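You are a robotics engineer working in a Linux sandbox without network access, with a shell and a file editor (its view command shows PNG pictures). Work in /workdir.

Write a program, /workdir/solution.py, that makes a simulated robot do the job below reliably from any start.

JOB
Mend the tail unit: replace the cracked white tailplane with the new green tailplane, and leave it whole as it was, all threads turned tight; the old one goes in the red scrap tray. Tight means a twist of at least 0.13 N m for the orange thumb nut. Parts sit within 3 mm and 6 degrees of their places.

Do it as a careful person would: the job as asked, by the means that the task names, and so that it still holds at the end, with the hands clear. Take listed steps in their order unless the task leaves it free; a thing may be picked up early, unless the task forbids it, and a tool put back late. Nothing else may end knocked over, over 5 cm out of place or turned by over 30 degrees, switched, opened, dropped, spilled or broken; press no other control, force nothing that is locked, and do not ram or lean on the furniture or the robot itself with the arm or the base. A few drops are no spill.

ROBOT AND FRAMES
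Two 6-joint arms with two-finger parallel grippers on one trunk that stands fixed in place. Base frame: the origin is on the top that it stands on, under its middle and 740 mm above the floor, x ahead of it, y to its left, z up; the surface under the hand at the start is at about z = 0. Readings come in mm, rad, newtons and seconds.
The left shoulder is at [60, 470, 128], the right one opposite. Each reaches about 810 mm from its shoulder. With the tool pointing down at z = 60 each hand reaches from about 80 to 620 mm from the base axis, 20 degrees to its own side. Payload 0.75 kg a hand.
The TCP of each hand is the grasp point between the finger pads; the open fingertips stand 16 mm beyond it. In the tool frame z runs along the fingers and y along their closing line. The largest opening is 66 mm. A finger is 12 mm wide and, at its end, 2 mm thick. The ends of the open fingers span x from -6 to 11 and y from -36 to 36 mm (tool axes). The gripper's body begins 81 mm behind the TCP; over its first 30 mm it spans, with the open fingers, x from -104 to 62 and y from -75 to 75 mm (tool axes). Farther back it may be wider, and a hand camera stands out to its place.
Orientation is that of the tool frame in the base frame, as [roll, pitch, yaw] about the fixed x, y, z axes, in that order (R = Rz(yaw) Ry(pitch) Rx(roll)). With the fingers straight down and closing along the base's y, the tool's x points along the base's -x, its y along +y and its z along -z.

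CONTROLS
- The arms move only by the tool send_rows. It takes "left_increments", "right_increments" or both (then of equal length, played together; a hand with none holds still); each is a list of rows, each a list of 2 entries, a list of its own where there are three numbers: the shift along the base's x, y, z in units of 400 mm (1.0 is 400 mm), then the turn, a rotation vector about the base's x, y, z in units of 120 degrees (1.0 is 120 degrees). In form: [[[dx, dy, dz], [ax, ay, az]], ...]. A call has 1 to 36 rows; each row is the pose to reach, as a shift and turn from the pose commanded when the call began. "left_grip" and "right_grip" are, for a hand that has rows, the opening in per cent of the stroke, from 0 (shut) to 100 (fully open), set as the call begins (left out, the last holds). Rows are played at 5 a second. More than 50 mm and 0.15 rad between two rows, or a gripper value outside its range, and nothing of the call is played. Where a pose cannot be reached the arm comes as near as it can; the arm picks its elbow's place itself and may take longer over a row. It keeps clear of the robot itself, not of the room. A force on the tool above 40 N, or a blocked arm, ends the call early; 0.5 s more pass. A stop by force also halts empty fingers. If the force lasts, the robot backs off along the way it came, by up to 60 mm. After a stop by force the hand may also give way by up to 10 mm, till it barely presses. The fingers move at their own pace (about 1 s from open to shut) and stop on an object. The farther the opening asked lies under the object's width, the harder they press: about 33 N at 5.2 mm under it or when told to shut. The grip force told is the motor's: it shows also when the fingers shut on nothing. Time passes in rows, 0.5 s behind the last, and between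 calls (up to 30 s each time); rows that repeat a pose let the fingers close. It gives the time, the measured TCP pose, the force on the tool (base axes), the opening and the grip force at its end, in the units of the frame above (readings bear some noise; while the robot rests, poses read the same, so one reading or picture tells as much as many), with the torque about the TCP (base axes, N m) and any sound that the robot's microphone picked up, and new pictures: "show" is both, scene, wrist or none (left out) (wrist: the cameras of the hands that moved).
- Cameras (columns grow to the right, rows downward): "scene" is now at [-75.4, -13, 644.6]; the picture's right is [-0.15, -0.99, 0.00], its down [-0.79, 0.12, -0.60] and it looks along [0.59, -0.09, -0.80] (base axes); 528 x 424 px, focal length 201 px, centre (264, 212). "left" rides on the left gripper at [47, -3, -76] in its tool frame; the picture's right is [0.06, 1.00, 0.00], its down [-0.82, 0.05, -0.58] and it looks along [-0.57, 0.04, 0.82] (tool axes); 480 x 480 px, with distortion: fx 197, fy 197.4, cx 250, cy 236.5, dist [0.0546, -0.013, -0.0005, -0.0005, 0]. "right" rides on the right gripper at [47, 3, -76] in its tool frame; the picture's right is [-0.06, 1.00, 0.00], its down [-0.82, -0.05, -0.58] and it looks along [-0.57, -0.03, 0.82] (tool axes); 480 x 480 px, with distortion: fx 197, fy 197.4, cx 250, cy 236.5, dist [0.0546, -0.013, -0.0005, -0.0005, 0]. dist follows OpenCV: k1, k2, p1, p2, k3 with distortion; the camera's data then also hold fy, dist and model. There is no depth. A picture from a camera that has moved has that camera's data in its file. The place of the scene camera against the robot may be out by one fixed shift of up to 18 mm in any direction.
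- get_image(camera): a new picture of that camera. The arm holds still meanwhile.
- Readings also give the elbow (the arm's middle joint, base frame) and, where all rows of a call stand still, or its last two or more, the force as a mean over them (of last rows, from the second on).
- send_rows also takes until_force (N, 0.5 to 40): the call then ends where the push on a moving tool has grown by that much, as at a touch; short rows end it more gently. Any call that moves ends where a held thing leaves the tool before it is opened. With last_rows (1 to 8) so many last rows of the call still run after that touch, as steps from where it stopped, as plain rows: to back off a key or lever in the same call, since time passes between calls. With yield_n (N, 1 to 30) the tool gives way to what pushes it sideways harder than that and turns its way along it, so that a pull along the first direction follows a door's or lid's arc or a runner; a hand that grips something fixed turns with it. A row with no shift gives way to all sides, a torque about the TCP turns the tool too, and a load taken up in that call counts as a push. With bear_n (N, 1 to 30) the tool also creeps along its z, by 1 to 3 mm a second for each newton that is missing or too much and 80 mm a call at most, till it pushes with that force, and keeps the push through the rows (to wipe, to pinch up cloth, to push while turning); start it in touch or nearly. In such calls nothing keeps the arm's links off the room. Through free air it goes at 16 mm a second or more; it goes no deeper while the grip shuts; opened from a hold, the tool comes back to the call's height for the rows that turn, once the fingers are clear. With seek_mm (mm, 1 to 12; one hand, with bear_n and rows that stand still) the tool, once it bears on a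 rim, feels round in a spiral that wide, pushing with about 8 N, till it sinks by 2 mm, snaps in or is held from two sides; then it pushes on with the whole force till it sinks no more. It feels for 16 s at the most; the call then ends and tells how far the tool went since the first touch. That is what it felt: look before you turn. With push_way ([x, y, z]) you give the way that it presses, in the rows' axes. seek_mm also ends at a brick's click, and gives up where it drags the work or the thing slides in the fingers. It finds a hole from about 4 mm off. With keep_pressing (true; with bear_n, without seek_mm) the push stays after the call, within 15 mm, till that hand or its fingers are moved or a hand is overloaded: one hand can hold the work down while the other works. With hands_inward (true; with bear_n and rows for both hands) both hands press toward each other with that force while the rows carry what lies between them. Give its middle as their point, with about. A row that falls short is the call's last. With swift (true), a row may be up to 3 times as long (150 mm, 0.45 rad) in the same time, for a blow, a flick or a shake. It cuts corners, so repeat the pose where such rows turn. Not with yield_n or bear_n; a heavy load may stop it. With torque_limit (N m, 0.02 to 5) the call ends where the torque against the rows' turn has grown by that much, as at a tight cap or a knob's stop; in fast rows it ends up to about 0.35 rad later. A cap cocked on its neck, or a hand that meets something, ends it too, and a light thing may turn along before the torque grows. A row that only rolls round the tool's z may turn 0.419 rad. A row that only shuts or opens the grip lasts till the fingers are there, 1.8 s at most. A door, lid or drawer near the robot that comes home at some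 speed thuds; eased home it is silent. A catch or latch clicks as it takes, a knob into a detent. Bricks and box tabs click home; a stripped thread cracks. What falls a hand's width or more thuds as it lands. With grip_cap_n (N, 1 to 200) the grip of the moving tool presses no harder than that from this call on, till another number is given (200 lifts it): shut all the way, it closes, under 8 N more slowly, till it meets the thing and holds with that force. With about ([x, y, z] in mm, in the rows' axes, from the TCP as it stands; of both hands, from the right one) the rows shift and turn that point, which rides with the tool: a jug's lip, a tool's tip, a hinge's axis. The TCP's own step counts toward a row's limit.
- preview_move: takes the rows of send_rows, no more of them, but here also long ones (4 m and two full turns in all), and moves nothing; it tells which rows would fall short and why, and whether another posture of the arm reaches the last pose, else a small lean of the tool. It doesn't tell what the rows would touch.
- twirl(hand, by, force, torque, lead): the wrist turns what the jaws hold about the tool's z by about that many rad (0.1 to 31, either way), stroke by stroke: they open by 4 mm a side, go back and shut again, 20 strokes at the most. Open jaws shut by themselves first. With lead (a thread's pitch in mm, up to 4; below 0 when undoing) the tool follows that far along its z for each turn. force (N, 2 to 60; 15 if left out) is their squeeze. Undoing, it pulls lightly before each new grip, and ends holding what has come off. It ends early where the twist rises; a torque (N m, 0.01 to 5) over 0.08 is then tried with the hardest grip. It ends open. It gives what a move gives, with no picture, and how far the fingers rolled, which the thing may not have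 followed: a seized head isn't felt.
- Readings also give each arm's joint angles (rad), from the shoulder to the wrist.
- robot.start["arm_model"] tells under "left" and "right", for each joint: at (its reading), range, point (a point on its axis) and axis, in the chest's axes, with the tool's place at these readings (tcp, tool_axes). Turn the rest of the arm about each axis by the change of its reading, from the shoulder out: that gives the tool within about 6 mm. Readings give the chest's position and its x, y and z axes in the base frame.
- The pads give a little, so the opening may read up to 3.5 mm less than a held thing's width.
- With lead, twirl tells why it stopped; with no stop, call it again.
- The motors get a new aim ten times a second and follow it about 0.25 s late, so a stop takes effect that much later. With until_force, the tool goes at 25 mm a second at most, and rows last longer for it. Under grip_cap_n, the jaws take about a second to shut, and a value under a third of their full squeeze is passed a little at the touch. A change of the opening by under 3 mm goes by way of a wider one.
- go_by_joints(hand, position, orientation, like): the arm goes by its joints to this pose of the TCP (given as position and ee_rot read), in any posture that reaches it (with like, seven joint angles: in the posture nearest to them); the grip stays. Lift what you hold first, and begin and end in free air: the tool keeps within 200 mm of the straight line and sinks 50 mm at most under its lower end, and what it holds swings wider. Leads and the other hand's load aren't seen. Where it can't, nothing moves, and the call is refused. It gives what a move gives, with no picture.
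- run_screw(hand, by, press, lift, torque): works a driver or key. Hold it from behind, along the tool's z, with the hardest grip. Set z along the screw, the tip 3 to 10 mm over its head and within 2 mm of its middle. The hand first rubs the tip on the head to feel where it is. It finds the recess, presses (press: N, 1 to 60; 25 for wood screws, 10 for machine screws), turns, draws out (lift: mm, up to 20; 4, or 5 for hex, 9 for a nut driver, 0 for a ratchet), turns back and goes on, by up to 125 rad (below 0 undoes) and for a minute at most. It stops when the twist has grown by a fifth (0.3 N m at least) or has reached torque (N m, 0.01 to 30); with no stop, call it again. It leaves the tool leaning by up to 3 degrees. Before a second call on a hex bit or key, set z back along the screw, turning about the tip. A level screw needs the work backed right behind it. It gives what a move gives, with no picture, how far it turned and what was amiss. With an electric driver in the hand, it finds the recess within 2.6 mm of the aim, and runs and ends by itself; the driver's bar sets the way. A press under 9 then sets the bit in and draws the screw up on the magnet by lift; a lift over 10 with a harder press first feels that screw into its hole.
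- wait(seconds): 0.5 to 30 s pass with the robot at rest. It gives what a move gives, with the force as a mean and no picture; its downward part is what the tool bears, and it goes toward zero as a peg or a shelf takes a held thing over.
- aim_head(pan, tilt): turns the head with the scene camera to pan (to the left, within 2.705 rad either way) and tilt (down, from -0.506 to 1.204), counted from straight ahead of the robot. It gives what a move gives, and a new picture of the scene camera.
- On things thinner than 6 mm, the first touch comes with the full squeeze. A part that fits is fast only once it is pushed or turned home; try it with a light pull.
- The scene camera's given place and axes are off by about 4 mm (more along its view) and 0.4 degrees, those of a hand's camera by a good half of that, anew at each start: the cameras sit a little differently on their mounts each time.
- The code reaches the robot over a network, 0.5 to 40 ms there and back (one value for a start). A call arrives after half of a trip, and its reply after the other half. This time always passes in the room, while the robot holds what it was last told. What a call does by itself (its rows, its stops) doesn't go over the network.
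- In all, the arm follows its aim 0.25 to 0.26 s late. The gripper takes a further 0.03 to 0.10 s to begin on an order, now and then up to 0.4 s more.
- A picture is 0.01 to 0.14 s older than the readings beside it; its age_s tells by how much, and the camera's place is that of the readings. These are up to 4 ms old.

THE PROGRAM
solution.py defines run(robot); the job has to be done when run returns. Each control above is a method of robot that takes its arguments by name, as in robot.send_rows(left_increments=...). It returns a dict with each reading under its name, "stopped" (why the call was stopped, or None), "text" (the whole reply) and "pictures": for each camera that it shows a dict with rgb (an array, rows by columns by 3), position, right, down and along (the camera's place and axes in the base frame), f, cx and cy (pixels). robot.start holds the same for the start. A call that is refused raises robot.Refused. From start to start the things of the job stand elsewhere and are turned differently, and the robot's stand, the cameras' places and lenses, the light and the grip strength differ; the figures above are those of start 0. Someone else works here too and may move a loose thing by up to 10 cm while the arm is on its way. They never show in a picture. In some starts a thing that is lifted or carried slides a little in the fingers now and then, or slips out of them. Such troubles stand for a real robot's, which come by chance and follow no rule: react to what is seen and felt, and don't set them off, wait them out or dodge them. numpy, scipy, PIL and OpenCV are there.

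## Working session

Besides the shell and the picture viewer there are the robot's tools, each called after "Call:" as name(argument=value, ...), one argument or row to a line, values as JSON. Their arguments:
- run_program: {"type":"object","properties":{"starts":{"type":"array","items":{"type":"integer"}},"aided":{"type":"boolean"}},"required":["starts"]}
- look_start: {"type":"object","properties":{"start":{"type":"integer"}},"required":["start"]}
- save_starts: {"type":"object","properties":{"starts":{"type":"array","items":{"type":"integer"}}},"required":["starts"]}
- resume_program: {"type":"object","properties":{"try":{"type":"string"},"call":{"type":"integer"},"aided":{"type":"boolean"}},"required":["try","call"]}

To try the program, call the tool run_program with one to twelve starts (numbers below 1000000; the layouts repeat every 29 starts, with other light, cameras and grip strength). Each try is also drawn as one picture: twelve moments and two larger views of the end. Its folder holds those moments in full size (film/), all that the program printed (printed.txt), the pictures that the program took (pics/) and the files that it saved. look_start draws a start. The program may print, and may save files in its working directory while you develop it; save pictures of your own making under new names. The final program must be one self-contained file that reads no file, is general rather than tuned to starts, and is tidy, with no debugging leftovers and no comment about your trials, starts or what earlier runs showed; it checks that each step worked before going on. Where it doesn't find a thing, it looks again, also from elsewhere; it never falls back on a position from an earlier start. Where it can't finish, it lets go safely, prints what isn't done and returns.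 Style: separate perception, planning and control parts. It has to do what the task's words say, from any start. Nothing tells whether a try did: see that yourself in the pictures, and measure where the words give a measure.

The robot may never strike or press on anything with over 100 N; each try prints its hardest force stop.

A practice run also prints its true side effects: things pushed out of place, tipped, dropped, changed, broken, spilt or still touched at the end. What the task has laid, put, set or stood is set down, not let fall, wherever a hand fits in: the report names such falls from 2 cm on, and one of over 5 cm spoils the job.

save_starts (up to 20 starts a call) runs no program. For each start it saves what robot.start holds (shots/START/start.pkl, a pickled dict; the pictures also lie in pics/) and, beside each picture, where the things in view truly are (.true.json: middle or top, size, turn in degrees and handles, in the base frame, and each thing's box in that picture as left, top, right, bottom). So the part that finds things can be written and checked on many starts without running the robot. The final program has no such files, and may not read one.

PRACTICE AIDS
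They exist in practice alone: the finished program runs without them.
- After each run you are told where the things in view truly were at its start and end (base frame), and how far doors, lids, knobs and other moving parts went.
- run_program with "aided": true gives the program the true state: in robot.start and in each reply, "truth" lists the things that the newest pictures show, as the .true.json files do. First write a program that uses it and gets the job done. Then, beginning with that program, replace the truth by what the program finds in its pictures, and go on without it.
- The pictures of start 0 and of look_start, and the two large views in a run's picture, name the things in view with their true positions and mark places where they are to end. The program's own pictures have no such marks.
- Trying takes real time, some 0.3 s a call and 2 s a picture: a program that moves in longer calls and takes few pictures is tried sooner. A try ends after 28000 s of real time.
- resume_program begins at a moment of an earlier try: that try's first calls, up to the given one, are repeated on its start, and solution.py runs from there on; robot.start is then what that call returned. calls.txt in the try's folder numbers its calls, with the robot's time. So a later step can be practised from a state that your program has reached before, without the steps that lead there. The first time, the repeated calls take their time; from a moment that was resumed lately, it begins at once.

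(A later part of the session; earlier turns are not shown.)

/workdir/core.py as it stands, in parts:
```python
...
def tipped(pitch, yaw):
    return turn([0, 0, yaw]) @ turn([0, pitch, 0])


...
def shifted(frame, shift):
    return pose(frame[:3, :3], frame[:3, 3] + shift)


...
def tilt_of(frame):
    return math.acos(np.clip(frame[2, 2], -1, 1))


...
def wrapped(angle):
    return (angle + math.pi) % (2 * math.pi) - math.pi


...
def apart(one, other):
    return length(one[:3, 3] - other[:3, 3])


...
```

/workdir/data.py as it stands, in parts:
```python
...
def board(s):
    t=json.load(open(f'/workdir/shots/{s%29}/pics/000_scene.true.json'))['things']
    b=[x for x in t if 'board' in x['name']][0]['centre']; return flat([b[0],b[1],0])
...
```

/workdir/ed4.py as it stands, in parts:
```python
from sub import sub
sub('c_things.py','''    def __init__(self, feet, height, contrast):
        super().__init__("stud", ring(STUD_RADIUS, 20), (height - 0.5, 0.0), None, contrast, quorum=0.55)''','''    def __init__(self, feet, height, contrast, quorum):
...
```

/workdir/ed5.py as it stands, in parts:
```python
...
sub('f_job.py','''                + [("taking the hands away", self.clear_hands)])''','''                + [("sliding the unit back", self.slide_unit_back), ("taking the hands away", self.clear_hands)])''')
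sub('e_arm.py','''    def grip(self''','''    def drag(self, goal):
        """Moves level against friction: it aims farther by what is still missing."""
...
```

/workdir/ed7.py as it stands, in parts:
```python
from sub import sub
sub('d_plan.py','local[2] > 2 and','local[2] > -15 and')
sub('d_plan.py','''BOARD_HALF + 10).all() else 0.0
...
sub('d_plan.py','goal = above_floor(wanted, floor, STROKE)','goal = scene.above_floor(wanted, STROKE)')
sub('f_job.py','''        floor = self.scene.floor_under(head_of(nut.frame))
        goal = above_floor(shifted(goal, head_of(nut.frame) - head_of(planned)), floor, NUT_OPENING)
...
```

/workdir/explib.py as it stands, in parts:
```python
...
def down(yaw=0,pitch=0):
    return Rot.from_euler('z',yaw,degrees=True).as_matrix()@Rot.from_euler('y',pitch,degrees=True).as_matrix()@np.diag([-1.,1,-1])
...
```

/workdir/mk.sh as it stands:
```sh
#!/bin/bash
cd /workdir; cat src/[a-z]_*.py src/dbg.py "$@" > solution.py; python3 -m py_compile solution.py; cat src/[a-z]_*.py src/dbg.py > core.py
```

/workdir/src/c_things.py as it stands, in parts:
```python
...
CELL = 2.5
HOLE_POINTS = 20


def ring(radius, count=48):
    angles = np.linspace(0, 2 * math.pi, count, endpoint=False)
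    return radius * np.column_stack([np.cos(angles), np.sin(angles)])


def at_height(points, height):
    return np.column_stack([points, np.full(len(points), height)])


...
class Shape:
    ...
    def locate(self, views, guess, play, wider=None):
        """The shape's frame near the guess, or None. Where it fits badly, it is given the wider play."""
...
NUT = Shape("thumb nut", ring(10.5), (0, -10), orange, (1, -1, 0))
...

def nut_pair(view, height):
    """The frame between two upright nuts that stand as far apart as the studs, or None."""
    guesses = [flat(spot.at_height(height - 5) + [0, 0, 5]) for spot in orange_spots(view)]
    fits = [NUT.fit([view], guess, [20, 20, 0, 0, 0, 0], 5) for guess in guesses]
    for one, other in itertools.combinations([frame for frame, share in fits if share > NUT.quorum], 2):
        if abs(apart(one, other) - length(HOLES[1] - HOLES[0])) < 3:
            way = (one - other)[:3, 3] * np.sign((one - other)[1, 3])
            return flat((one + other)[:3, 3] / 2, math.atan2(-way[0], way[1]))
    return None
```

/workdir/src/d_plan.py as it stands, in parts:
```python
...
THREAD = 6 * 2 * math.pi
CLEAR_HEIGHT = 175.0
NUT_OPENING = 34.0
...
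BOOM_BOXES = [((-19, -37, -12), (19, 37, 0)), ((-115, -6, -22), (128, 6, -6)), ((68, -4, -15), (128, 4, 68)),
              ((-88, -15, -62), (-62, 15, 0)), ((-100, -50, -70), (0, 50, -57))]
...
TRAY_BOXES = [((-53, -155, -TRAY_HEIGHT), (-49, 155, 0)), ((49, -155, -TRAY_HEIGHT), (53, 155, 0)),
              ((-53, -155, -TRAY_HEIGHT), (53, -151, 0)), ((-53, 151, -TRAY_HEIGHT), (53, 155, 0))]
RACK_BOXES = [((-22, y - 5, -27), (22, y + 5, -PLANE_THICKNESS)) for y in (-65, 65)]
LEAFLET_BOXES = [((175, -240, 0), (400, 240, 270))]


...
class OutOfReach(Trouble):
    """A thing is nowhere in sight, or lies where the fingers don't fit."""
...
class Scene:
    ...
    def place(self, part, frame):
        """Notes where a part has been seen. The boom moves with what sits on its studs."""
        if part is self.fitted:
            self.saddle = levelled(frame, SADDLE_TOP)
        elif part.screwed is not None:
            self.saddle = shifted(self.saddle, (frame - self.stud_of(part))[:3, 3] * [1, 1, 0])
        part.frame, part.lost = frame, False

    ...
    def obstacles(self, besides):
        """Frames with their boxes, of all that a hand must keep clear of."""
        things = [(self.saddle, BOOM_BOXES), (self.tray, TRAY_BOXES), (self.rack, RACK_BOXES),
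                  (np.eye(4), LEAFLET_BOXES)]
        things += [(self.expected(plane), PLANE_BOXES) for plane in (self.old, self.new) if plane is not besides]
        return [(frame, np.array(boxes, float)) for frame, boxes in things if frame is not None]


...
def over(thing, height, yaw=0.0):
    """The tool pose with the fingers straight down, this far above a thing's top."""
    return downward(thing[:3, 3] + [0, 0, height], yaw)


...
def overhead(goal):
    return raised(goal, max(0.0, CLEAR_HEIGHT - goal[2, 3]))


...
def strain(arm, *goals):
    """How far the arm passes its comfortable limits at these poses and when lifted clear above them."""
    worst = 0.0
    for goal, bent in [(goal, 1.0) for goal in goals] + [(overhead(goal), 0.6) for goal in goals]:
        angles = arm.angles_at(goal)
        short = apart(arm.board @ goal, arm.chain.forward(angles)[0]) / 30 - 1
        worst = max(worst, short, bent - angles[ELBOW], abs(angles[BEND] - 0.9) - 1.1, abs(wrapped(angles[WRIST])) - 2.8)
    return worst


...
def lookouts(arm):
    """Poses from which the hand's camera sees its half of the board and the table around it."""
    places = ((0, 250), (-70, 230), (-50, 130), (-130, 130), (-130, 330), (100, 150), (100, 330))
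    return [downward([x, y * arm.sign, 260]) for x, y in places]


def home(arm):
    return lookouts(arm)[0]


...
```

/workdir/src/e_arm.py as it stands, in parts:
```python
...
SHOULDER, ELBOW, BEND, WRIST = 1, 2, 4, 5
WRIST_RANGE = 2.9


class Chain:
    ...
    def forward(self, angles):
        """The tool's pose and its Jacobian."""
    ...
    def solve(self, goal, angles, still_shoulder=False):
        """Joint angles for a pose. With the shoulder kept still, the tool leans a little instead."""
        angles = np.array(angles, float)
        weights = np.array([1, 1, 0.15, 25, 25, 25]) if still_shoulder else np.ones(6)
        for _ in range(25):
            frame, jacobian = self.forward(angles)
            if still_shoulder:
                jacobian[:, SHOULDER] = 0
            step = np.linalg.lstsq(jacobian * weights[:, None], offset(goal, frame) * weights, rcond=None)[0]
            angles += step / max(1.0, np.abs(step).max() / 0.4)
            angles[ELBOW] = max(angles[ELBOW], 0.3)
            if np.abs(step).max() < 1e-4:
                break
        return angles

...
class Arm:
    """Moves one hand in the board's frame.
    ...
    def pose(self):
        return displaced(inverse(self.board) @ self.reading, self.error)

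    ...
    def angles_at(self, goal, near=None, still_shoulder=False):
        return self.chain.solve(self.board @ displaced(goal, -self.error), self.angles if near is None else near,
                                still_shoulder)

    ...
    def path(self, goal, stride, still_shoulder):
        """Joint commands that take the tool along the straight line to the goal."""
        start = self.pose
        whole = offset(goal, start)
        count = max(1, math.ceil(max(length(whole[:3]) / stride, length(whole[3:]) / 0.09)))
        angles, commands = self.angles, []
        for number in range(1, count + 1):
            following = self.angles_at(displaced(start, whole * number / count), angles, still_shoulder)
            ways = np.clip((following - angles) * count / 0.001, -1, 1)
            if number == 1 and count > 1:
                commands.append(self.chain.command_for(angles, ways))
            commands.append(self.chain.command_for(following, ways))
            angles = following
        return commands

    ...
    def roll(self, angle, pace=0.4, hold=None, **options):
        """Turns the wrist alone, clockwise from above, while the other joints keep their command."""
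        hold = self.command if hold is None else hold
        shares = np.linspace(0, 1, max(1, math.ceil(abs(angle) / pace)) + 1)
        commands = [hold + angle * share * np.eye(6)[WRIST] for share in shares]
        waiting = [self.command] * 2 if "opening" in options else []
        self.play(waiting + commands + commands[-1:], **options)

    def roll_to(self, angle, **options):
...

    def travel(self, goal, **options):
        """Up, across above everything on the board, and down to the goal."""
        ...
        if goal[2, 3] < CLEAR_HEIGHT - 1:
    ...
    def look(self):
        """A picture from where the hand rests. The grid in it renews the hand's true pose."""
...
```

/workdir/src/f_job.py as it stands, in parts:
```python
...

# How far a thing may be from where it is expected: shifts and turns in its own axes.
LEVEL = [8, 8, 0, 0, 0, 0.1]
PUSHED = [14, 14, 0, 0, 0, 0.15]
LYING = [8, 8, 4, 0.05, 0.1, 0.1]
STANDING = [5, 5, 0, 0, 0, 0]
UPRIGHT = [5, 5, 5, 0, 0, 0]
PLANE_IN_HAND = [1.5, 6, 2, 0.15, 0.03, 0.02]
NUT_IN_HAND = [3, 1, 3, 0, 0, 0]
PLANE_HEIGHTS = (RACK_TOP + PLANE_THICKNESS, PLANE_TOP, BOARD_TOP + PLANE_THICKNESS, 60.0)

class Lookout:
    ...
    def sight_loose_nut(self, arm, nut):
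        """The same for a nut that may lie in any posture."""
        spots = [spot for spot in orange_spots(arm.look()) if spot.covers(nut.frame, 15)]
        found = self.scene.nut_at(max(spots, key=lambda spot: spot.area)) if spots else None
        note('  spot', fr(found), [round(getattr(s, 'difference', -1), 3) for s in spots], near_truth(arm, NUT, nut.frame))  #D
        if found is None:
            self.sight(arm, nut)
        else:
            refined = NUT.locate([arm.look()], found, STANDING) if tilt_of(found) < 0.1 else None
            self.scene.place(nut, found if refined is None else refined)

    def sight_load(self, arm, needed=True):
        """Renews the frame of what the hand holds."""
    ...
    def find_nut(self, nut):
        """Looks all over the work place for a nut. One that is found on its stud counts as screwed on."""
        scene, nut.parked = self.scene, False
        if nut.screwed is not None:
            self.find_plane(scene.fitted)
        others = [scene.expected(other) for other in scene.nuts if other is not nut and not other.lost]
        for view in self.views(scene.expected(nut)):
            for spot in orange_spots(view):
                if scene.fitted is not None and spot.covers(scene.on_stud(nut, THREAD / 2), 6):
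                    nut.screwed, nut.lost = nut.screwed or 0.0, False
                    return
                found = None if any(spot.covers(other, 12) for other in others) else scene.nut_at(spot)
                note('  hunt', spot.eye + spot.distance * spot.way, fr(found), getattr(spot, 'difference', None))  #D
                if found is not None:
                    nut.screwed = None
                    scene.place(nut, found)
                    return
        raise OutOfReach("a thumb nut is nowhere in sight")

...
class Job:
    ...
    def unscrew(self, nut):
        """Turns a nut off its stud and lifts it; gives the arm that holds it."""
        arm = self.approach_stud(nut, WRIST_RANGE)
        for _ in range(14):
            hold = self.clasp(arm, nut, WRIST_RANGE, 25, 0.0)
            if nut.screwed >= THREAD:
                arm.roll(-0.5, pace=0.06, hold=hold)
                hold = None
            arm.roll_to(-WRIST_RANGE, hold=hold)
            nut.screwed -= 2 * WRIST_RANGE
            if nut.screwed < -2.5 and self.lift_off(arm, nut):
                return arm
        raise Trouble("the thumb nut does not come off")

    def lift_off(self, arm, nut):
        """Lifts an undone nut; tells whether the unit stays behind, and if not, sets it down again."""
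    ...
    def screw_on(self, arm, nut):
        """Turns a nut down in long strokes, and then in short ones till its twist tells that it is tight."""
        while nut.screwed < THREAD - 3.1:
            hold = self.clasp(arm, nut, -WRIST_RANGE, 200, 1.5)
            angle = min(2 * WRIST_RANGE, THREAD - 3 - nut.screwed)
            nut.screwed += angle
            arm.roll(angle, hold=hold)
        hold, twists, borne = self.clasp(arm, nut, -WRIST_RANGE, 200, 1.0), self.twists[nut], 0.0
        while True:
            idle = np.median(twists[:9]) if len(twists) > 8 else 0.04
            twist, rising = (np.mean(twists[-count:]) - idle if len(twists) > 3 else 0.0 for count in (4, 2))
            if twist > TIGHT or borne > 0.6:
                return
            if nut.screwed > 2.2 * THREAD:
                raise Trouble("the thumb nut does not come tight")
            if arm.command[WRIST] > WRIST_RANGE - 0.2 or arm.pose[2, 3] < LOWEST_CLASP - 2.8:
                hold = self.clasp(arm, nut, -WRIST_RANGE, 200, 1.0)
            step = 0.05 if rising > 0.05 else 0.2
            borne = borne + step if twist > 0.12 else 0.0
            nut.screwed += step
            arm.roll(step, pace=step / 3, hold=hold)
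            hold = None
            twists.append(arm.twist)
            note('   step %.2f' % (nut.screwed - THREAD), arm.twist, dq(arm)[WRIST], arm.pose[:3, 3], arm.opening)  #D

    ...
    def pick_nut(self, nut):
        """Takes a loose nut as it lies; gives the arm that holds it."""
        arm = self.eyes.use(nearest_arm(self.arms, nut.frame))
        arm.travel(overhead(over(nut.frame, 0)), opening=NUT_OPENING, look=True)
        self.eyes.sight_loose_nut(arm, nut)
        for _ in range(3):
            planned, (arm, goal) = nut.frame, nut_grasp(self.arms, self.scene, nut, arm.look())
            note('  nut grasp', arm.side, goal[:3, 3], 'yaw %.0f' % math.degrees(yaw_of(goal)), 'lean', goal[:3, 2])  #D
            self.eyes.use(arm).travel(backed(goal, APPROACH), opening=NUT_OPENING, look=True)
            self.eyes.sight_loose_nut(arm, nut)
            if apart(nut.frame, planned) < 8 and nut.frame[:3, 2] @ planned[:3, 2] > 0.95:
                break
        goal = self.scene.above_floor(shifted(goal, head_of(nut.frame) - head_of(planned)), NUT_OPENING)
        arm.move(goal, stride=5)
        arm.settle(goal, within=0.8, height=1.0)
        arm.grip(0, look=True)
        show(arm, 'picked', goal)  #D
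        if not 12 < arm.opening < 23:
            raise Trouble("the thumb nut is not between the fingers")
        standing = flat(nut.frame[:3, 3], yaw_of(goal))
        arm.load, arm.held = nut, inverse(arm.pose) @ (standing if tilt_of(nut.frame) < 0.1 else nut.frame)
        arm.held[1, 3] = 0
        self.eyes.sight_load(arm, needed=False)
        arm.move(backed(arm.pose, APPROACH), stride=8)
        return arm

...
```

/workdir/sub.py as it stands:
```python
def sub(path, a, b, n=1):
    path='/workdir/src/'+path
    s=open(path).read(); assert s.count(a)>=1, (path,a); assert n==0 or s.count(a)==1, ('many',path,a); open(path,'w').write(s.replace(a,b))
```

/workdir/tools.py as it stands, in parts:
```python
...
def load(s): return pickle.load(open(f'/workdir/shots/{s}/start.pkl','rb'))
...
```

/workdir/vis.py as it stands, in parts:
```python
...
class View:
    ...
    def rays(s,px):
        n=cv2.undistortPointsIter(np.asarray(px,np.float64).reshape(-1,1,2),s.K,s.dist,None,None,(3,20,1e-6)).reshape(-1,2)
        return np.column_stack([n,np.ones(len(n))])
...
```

View /workdir/tmp/s.png

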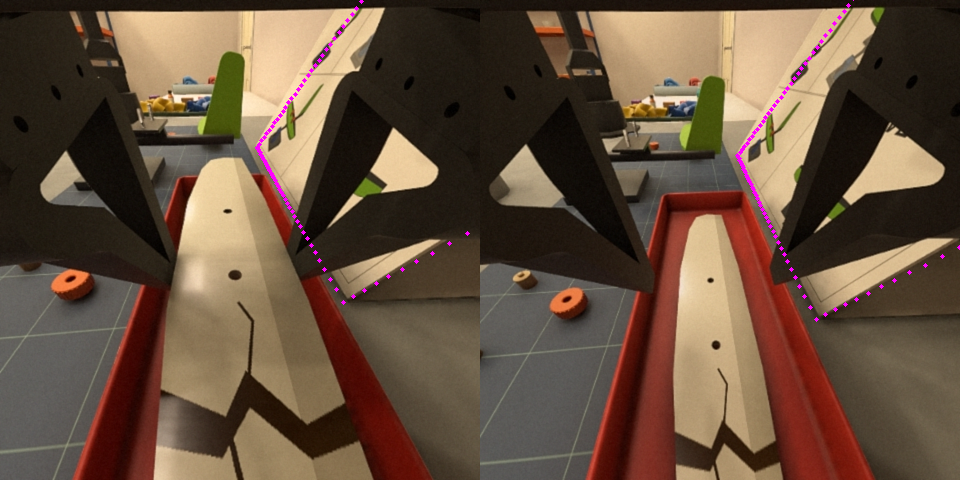

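```bash
cd /workdir && python3 -c "
import pickle
print([(round(r[2],1),round(r[4])) for r in pickle.load(open('tmp/inv.pkl','rb')) if r[0] and r[1]<160 and r[2]>20])" | sed 's/np.float64//g'; cat > ed8.py <<'EOF'
from sub import sub
sub('f_job.py','''        else:
            refined = NUT.locate([arm.look()], found, STANDING) if tilt_of(found) < 0.1 else None
            self.scene.place(nut, found if refined is None else refined)
''','''        else:
            self.scene.place(nut, standing_nut(arm.look(), found) if tilt_of(found) < 0.1 else found)
''')
sub('f_job.py','''# How far a thing may be from where it is expected: shifts and turns in its own axes.
LEVEL = [8, 8, 0, 0, 0, 0.1]
PUSHED = [14, 14, 0, 0, 0, 0.15]
LYING = [8, 8, 4, 0.05, 0.1, 0.1]
STANDING = [5, 5, 0, 0, 0, 0]
UPRIGHT = [5, 5, 5, 0, 0, 0]
PLANE_IN_HAND = [1.5, 6, 2, 0.15, 0.03, 0.02]
NUT_IN_HAND = [3, 1, 3, 0, 0, 0]
''','')
sub('c_things.py','''HOLE_POINTS = 20
''','''HOLE_POINTS = 20

# How far a thing may be from where it is expected: shifts and turns in its own axes.
LEVEL = [8, 8, 0, 0, 0, 0.1]
PUSHED = [14, 14, 0, 0, 0, 0.15]
LYING = [8, 8, 4, 0.05, 0.1, 0.1]
STANDING = [5, 5, 0, 0, 0, 0]
UPRIGHT = [5, 5, 5, 0, 0, 0]
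PLANE_IN_HAND = [1.5, 6, 2, 0.15, 0.03, 0.02]
NUT_IN_HAND = [3, 1, 3, 0, 0, 0]
''')
sub('c_things.py','''def nut_pair(view, height):
    """The frame between two upright nuts that stand as far apart as the studs, or None."""''','''def standing_nut(view, guess):
    """Refines the frame of a nut that seems upright. From near by, a low head tells that it is upside down."""
    seen = NUT.locate([view], guess, UPRIGHT) if view.located and apart(view.pose, guess) < 160 else None
    if seen is not None and seen[2, 3] < guess[2, 3] - 2:
        return pose(tipped(math.pi, 0), seen[:3, 3] - [0, 0, 10])
    seen = NUT.locate([view], guess, STANDING)
    return guess if seen is None else seen


def nut_pair(view, height):
    """The frame between two upright nuts that stand as far apart as the studs, or None."""''')
sub('d_plan.py','''LEAFLET_BOXES = [((175, -240, 0), (400, 240, 270))]
''','''LEAFLET_BOXES = [((0, -300, -20), (100, 300, 330))]
LEAFLET = pose(tipped(0.55, 0), [165, 0, 0])
''')
sub('d_plan.py','''        things = [(self.saddle, BOOM_BOXES), (self.tray, TRAY_BOXES), (self.rack, RACK_BOXES),
                  (np.eye(4), LEAFLET_BOXES)]
''','''        things = [(self.saddle, BOOM_BOXES), (self.tray, TRAY_BOXES), (self.rack, RACK_BOXES), (LEAFLET, LEAFLET_BOXES)]
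''')
sub('d_plan.py','''        short = apart(arm.board @ goal, arm.chain.forward(angles)[0]) / 30 - 1
        worst = max(worst, short, bent - angles[ELBOW], abs(angles[BEND] - 0.9) - 1.1, abs(wrapped(angles[WRIST])) - 2.8)
''','''        elbow = bent - angles[ELBOW] if angles[ELBOW] > STRETCHED + 0.05 else 2.0
        worst = max(worst, elbow, abs(angles[BEND] - 0.9) - 1.1, abs(wrapped(angles[WRIST])) - 2.8)
''')
sub('d_plan.py','''def home(arm):''','''def viewpoint(arm, thing):
    """A pose clear above a thing, or as far behind it as the arm's reach demands."""
    places = [overhead(over(shifted(thing, [-back, 0, 0]), 0)) for back in range(0, 200, 20)]
    return min(places, key=lambda place: max(strain(arm, place), 0.2))


def home(arm):''')
sub('e_arm.py','''WRIST_RANGE = 2.9
''','''WRIST_RANGE = 2.9
STRETCHED = 0.3
''')
sub('e_arm.py','max(angles[ELBOW], 0.3)','max(angles[ELBOW], STRETCHED)')
sub('e_arm.py','''            ways = np.clip((following''','''            if following[ELBOW] <= STRETCHED:
                raise OutOfReach("a place lies beyond the arm's reach")
            ways = np.clip((following''')
sub('f_job.py','arm.travel(overhead(over(nut.frame, 0)), opening=NUT_OPENING, look=True)','arm.travel(viewpoint(arm, nut.frame), opening=NUT_OPENING, look=True)')
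sub('f_job.py','''            if nut.screwed >= THREAD:
                arm.roll(-0.5, pace=0.06, hold=hold)
                hold = None
            arm.roll_to(-WRIST_RANGE, hold=hold)
            nut.screwed -= 2 * WRIST_RANGE
            if nut.screwed < -2.5 and self.lift_off(arm, nut):
''','''            if nut.screwed >= THREAD:
                arm.roll(-0.5, pace=0.06, hold=hold)
                hold = None
            if nut.screwed > UNDONE:
                arm.roll_to(-WRIST_RANGE, hold=hold)
                nut.screwed -= 2 * WRIST_RANGE
            if nut.screwed <= UNDONE and self.lift_off(arm, nut):
''')
sub('f_job.py','''nut.screwed, nut.lost = nut.screwed or 0.0, False''','''nut.screwed, nut.lost = UNDONE if nut.screwed is None else nut.screwed, False''')
sub('f_job.py','''        while nut.screwed < THREAD - 3.1:''','''        nut.screwed = max(nut.screwed, 0.0)
        while nut.screwed < THREAD - 3.1:''')
sub('d_plan.py','''CLEAR_HEIGHT =''','''UNDONE = -2.5
CLEAR_HEIGHT =''')
EOF
python3 ed8.py && ./mk.sh full.py && cat > t51.py <<'EOF'
from data import *
import time
for s in (0,3,4,9,13,28):
    class R: start=load(s)
    out=[]
    for side in ('left','right'):
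        a=Arm(R,side); a.board=board(s); a.angles=a.angles_at(home(a))
        out.append(side[0]+' '+' '.join('%.1f'%strain(a,p) for p in lookouts(a)))
    print(s,board(s)[:2,3],out)
EOF
python3 t51.py
```

```text
[((22.7), 180), ((22.1), 180), ((22.3), 180)]
0 [290.   0.] ['l 0.0 0.0 0.0 0.0 0.0 0.1 0.0', 'r 0.0 0.0 0.0 0.0 0.0 0.1 0.0']
3 [340. -50.] ['l 0.0 0.0 0.0 0.0 0.0 3.6 0.0', 'r 0.0 0.0 0.0 0.0 0.0 0.1 0.0']
4 [340.  50.] ['l 0.0 0.0 0.0 0.0 0.0 0.1 0.0', 'r 0.0 0.0 0.0 0.0 0.0 3.6 0.0']
9 [240.   0.] ['l 0.0 0.0 0.0 0.0 0.0 0.0 0.0', 'r 0.0 0.0 0.0 0.0 0.0 0.0 0.0']
13 [290.  50.] ['l 0.0 0.0 0.0 0.0 0.0 0.0 0.0', 'r 0.0 0.0 0.0 0.0 0.0 0.4 0.0']
28 [340.   0.] ['l 0.0 0.0 0.0 0.0 0.0 0.5 0.0', 'r 0.0 0.0 0.0 0.0 0.0 0.5 0.0']
```

```bash
cd /workdir && ls && cat cfg.py && cat mk.sh && cat mkfinal.sh && wc -l src/*.py && cat inj.py
```

```text
__pycache__
cfg.py
cont.py
cont2.py
cont3.py
cont4.py
core.py
data.py
drift.py
ed1.py
ed2.py
ed3.py
ed4.py
ed5.py
ed6.py
ed7.py
ed8.py
exp0.py
exp1.py
exp10.py
exp11.py
exp2.py
exp3.py
exp4.py
exp5.py
exp6.py
exp7.py
exp8.py
exp9.py
explib.py
full.py
inj.py
kin.py
last.py
lib6.py
lib8.py
mk.sh
mkfinal.sh
mkset.py
mkstate.py
n.sh
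odd.py
old
pics
res.py
rs.py
runs
shots
solution.py
src
sres.py
start0
state.py
stress.py
sub.py
t1.py
t10.py
t11.py
t12.py
t13.py
t14.py
t15.py
t16.py
t17.py
t18.py
t19.py
t2.py
t20.py
t21.py
t22.py
t23.py
t24.py
t25.py
t26.py
t27.py
t28.py
t29.py
t3.py
t30.py
t31.py
t32.py
t33.py
t34.py
t35.py
t36.py
t37.py
t38.py
t39.py
t4.py
t40.py
t41.py
t42.py
t43.py
t44.py
t45.py
t46.py
t47.py
t48.py
t49.py
t5.py
t50.py
t51.py
t6.py
t7.py
t8.py
t9.py
tl.sh
tmp
tools.py
tw.py
vis.py
SEED=5; WANT=dict(rnutA=0.3,lnutA=0.3,white=0.5,green=0.5,rnutB=0.5,lnutB=0.5)
#!/bin/bash
cd /workdir; cat src/[a-z]_*.py src/dbg.py "$@" > solution.py; python3 -m py_compile solution.py; cat src/[a-z]_*.py src/dbg.py > core.py
#!/bin/bash
cd /workdir; cat src/[a-z]_*.py | grep -v '#D$' > solution.py; python3 -m py_compile solution.py; wc -l solution.py; awk 'length>120{print FILENAME": "FNR": "length}' solution.py
  112 src/a_geom.py
  255 src/b_view.py
  376 src/c_things.py
  320 src/d_plan.py
   56 src/dbg.py
  219 src/e_arm.py
  526 src/f_job.py
 1864 total
import zlib
def experiment(robot):
    rng = np.random.default_rng(zlib.crc32(robot.start['pictures']['left']['rgb'].tobytes()) + SEED)
    job = Job(robot); P = parts(job)
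    plan = {}
    for key, p in WANT.items():
        if rng.random() < p: plan[key] = int(rng.integers(1, 5))
    note('PLAN', plan)
    orig = Arm.play
    def play(self, commands, opening=None, look=False, **options):
        if self.load is not None and len(commands) > 2 and opening is None:
            i = P.index(self.load)
            key = ['rnut', 'lnut', 'white', 'green'][i] + ('' if i > 1 else 'B' if job.scene.fitted is job.scene.new else 'A')
            if key in plan:
                plan[key] -= 1
                if plan[key] == 0:
                    del plan[key]
                    m = int(rng.integers(1, len(commands)))
                    orig(self, commands[:m]); orig(self, [self.command], opening=self.opening + 8); orig(self, [self.command] * 3, opening=0)
                    note('INJECT', key, 'at', self.pose[:3, 3])
                    self.command = self.angles
                    raise Trouble('injected slip')
        return orig(self, commands, opening, look, **options)
    Arm.play = play
    job.run()
```

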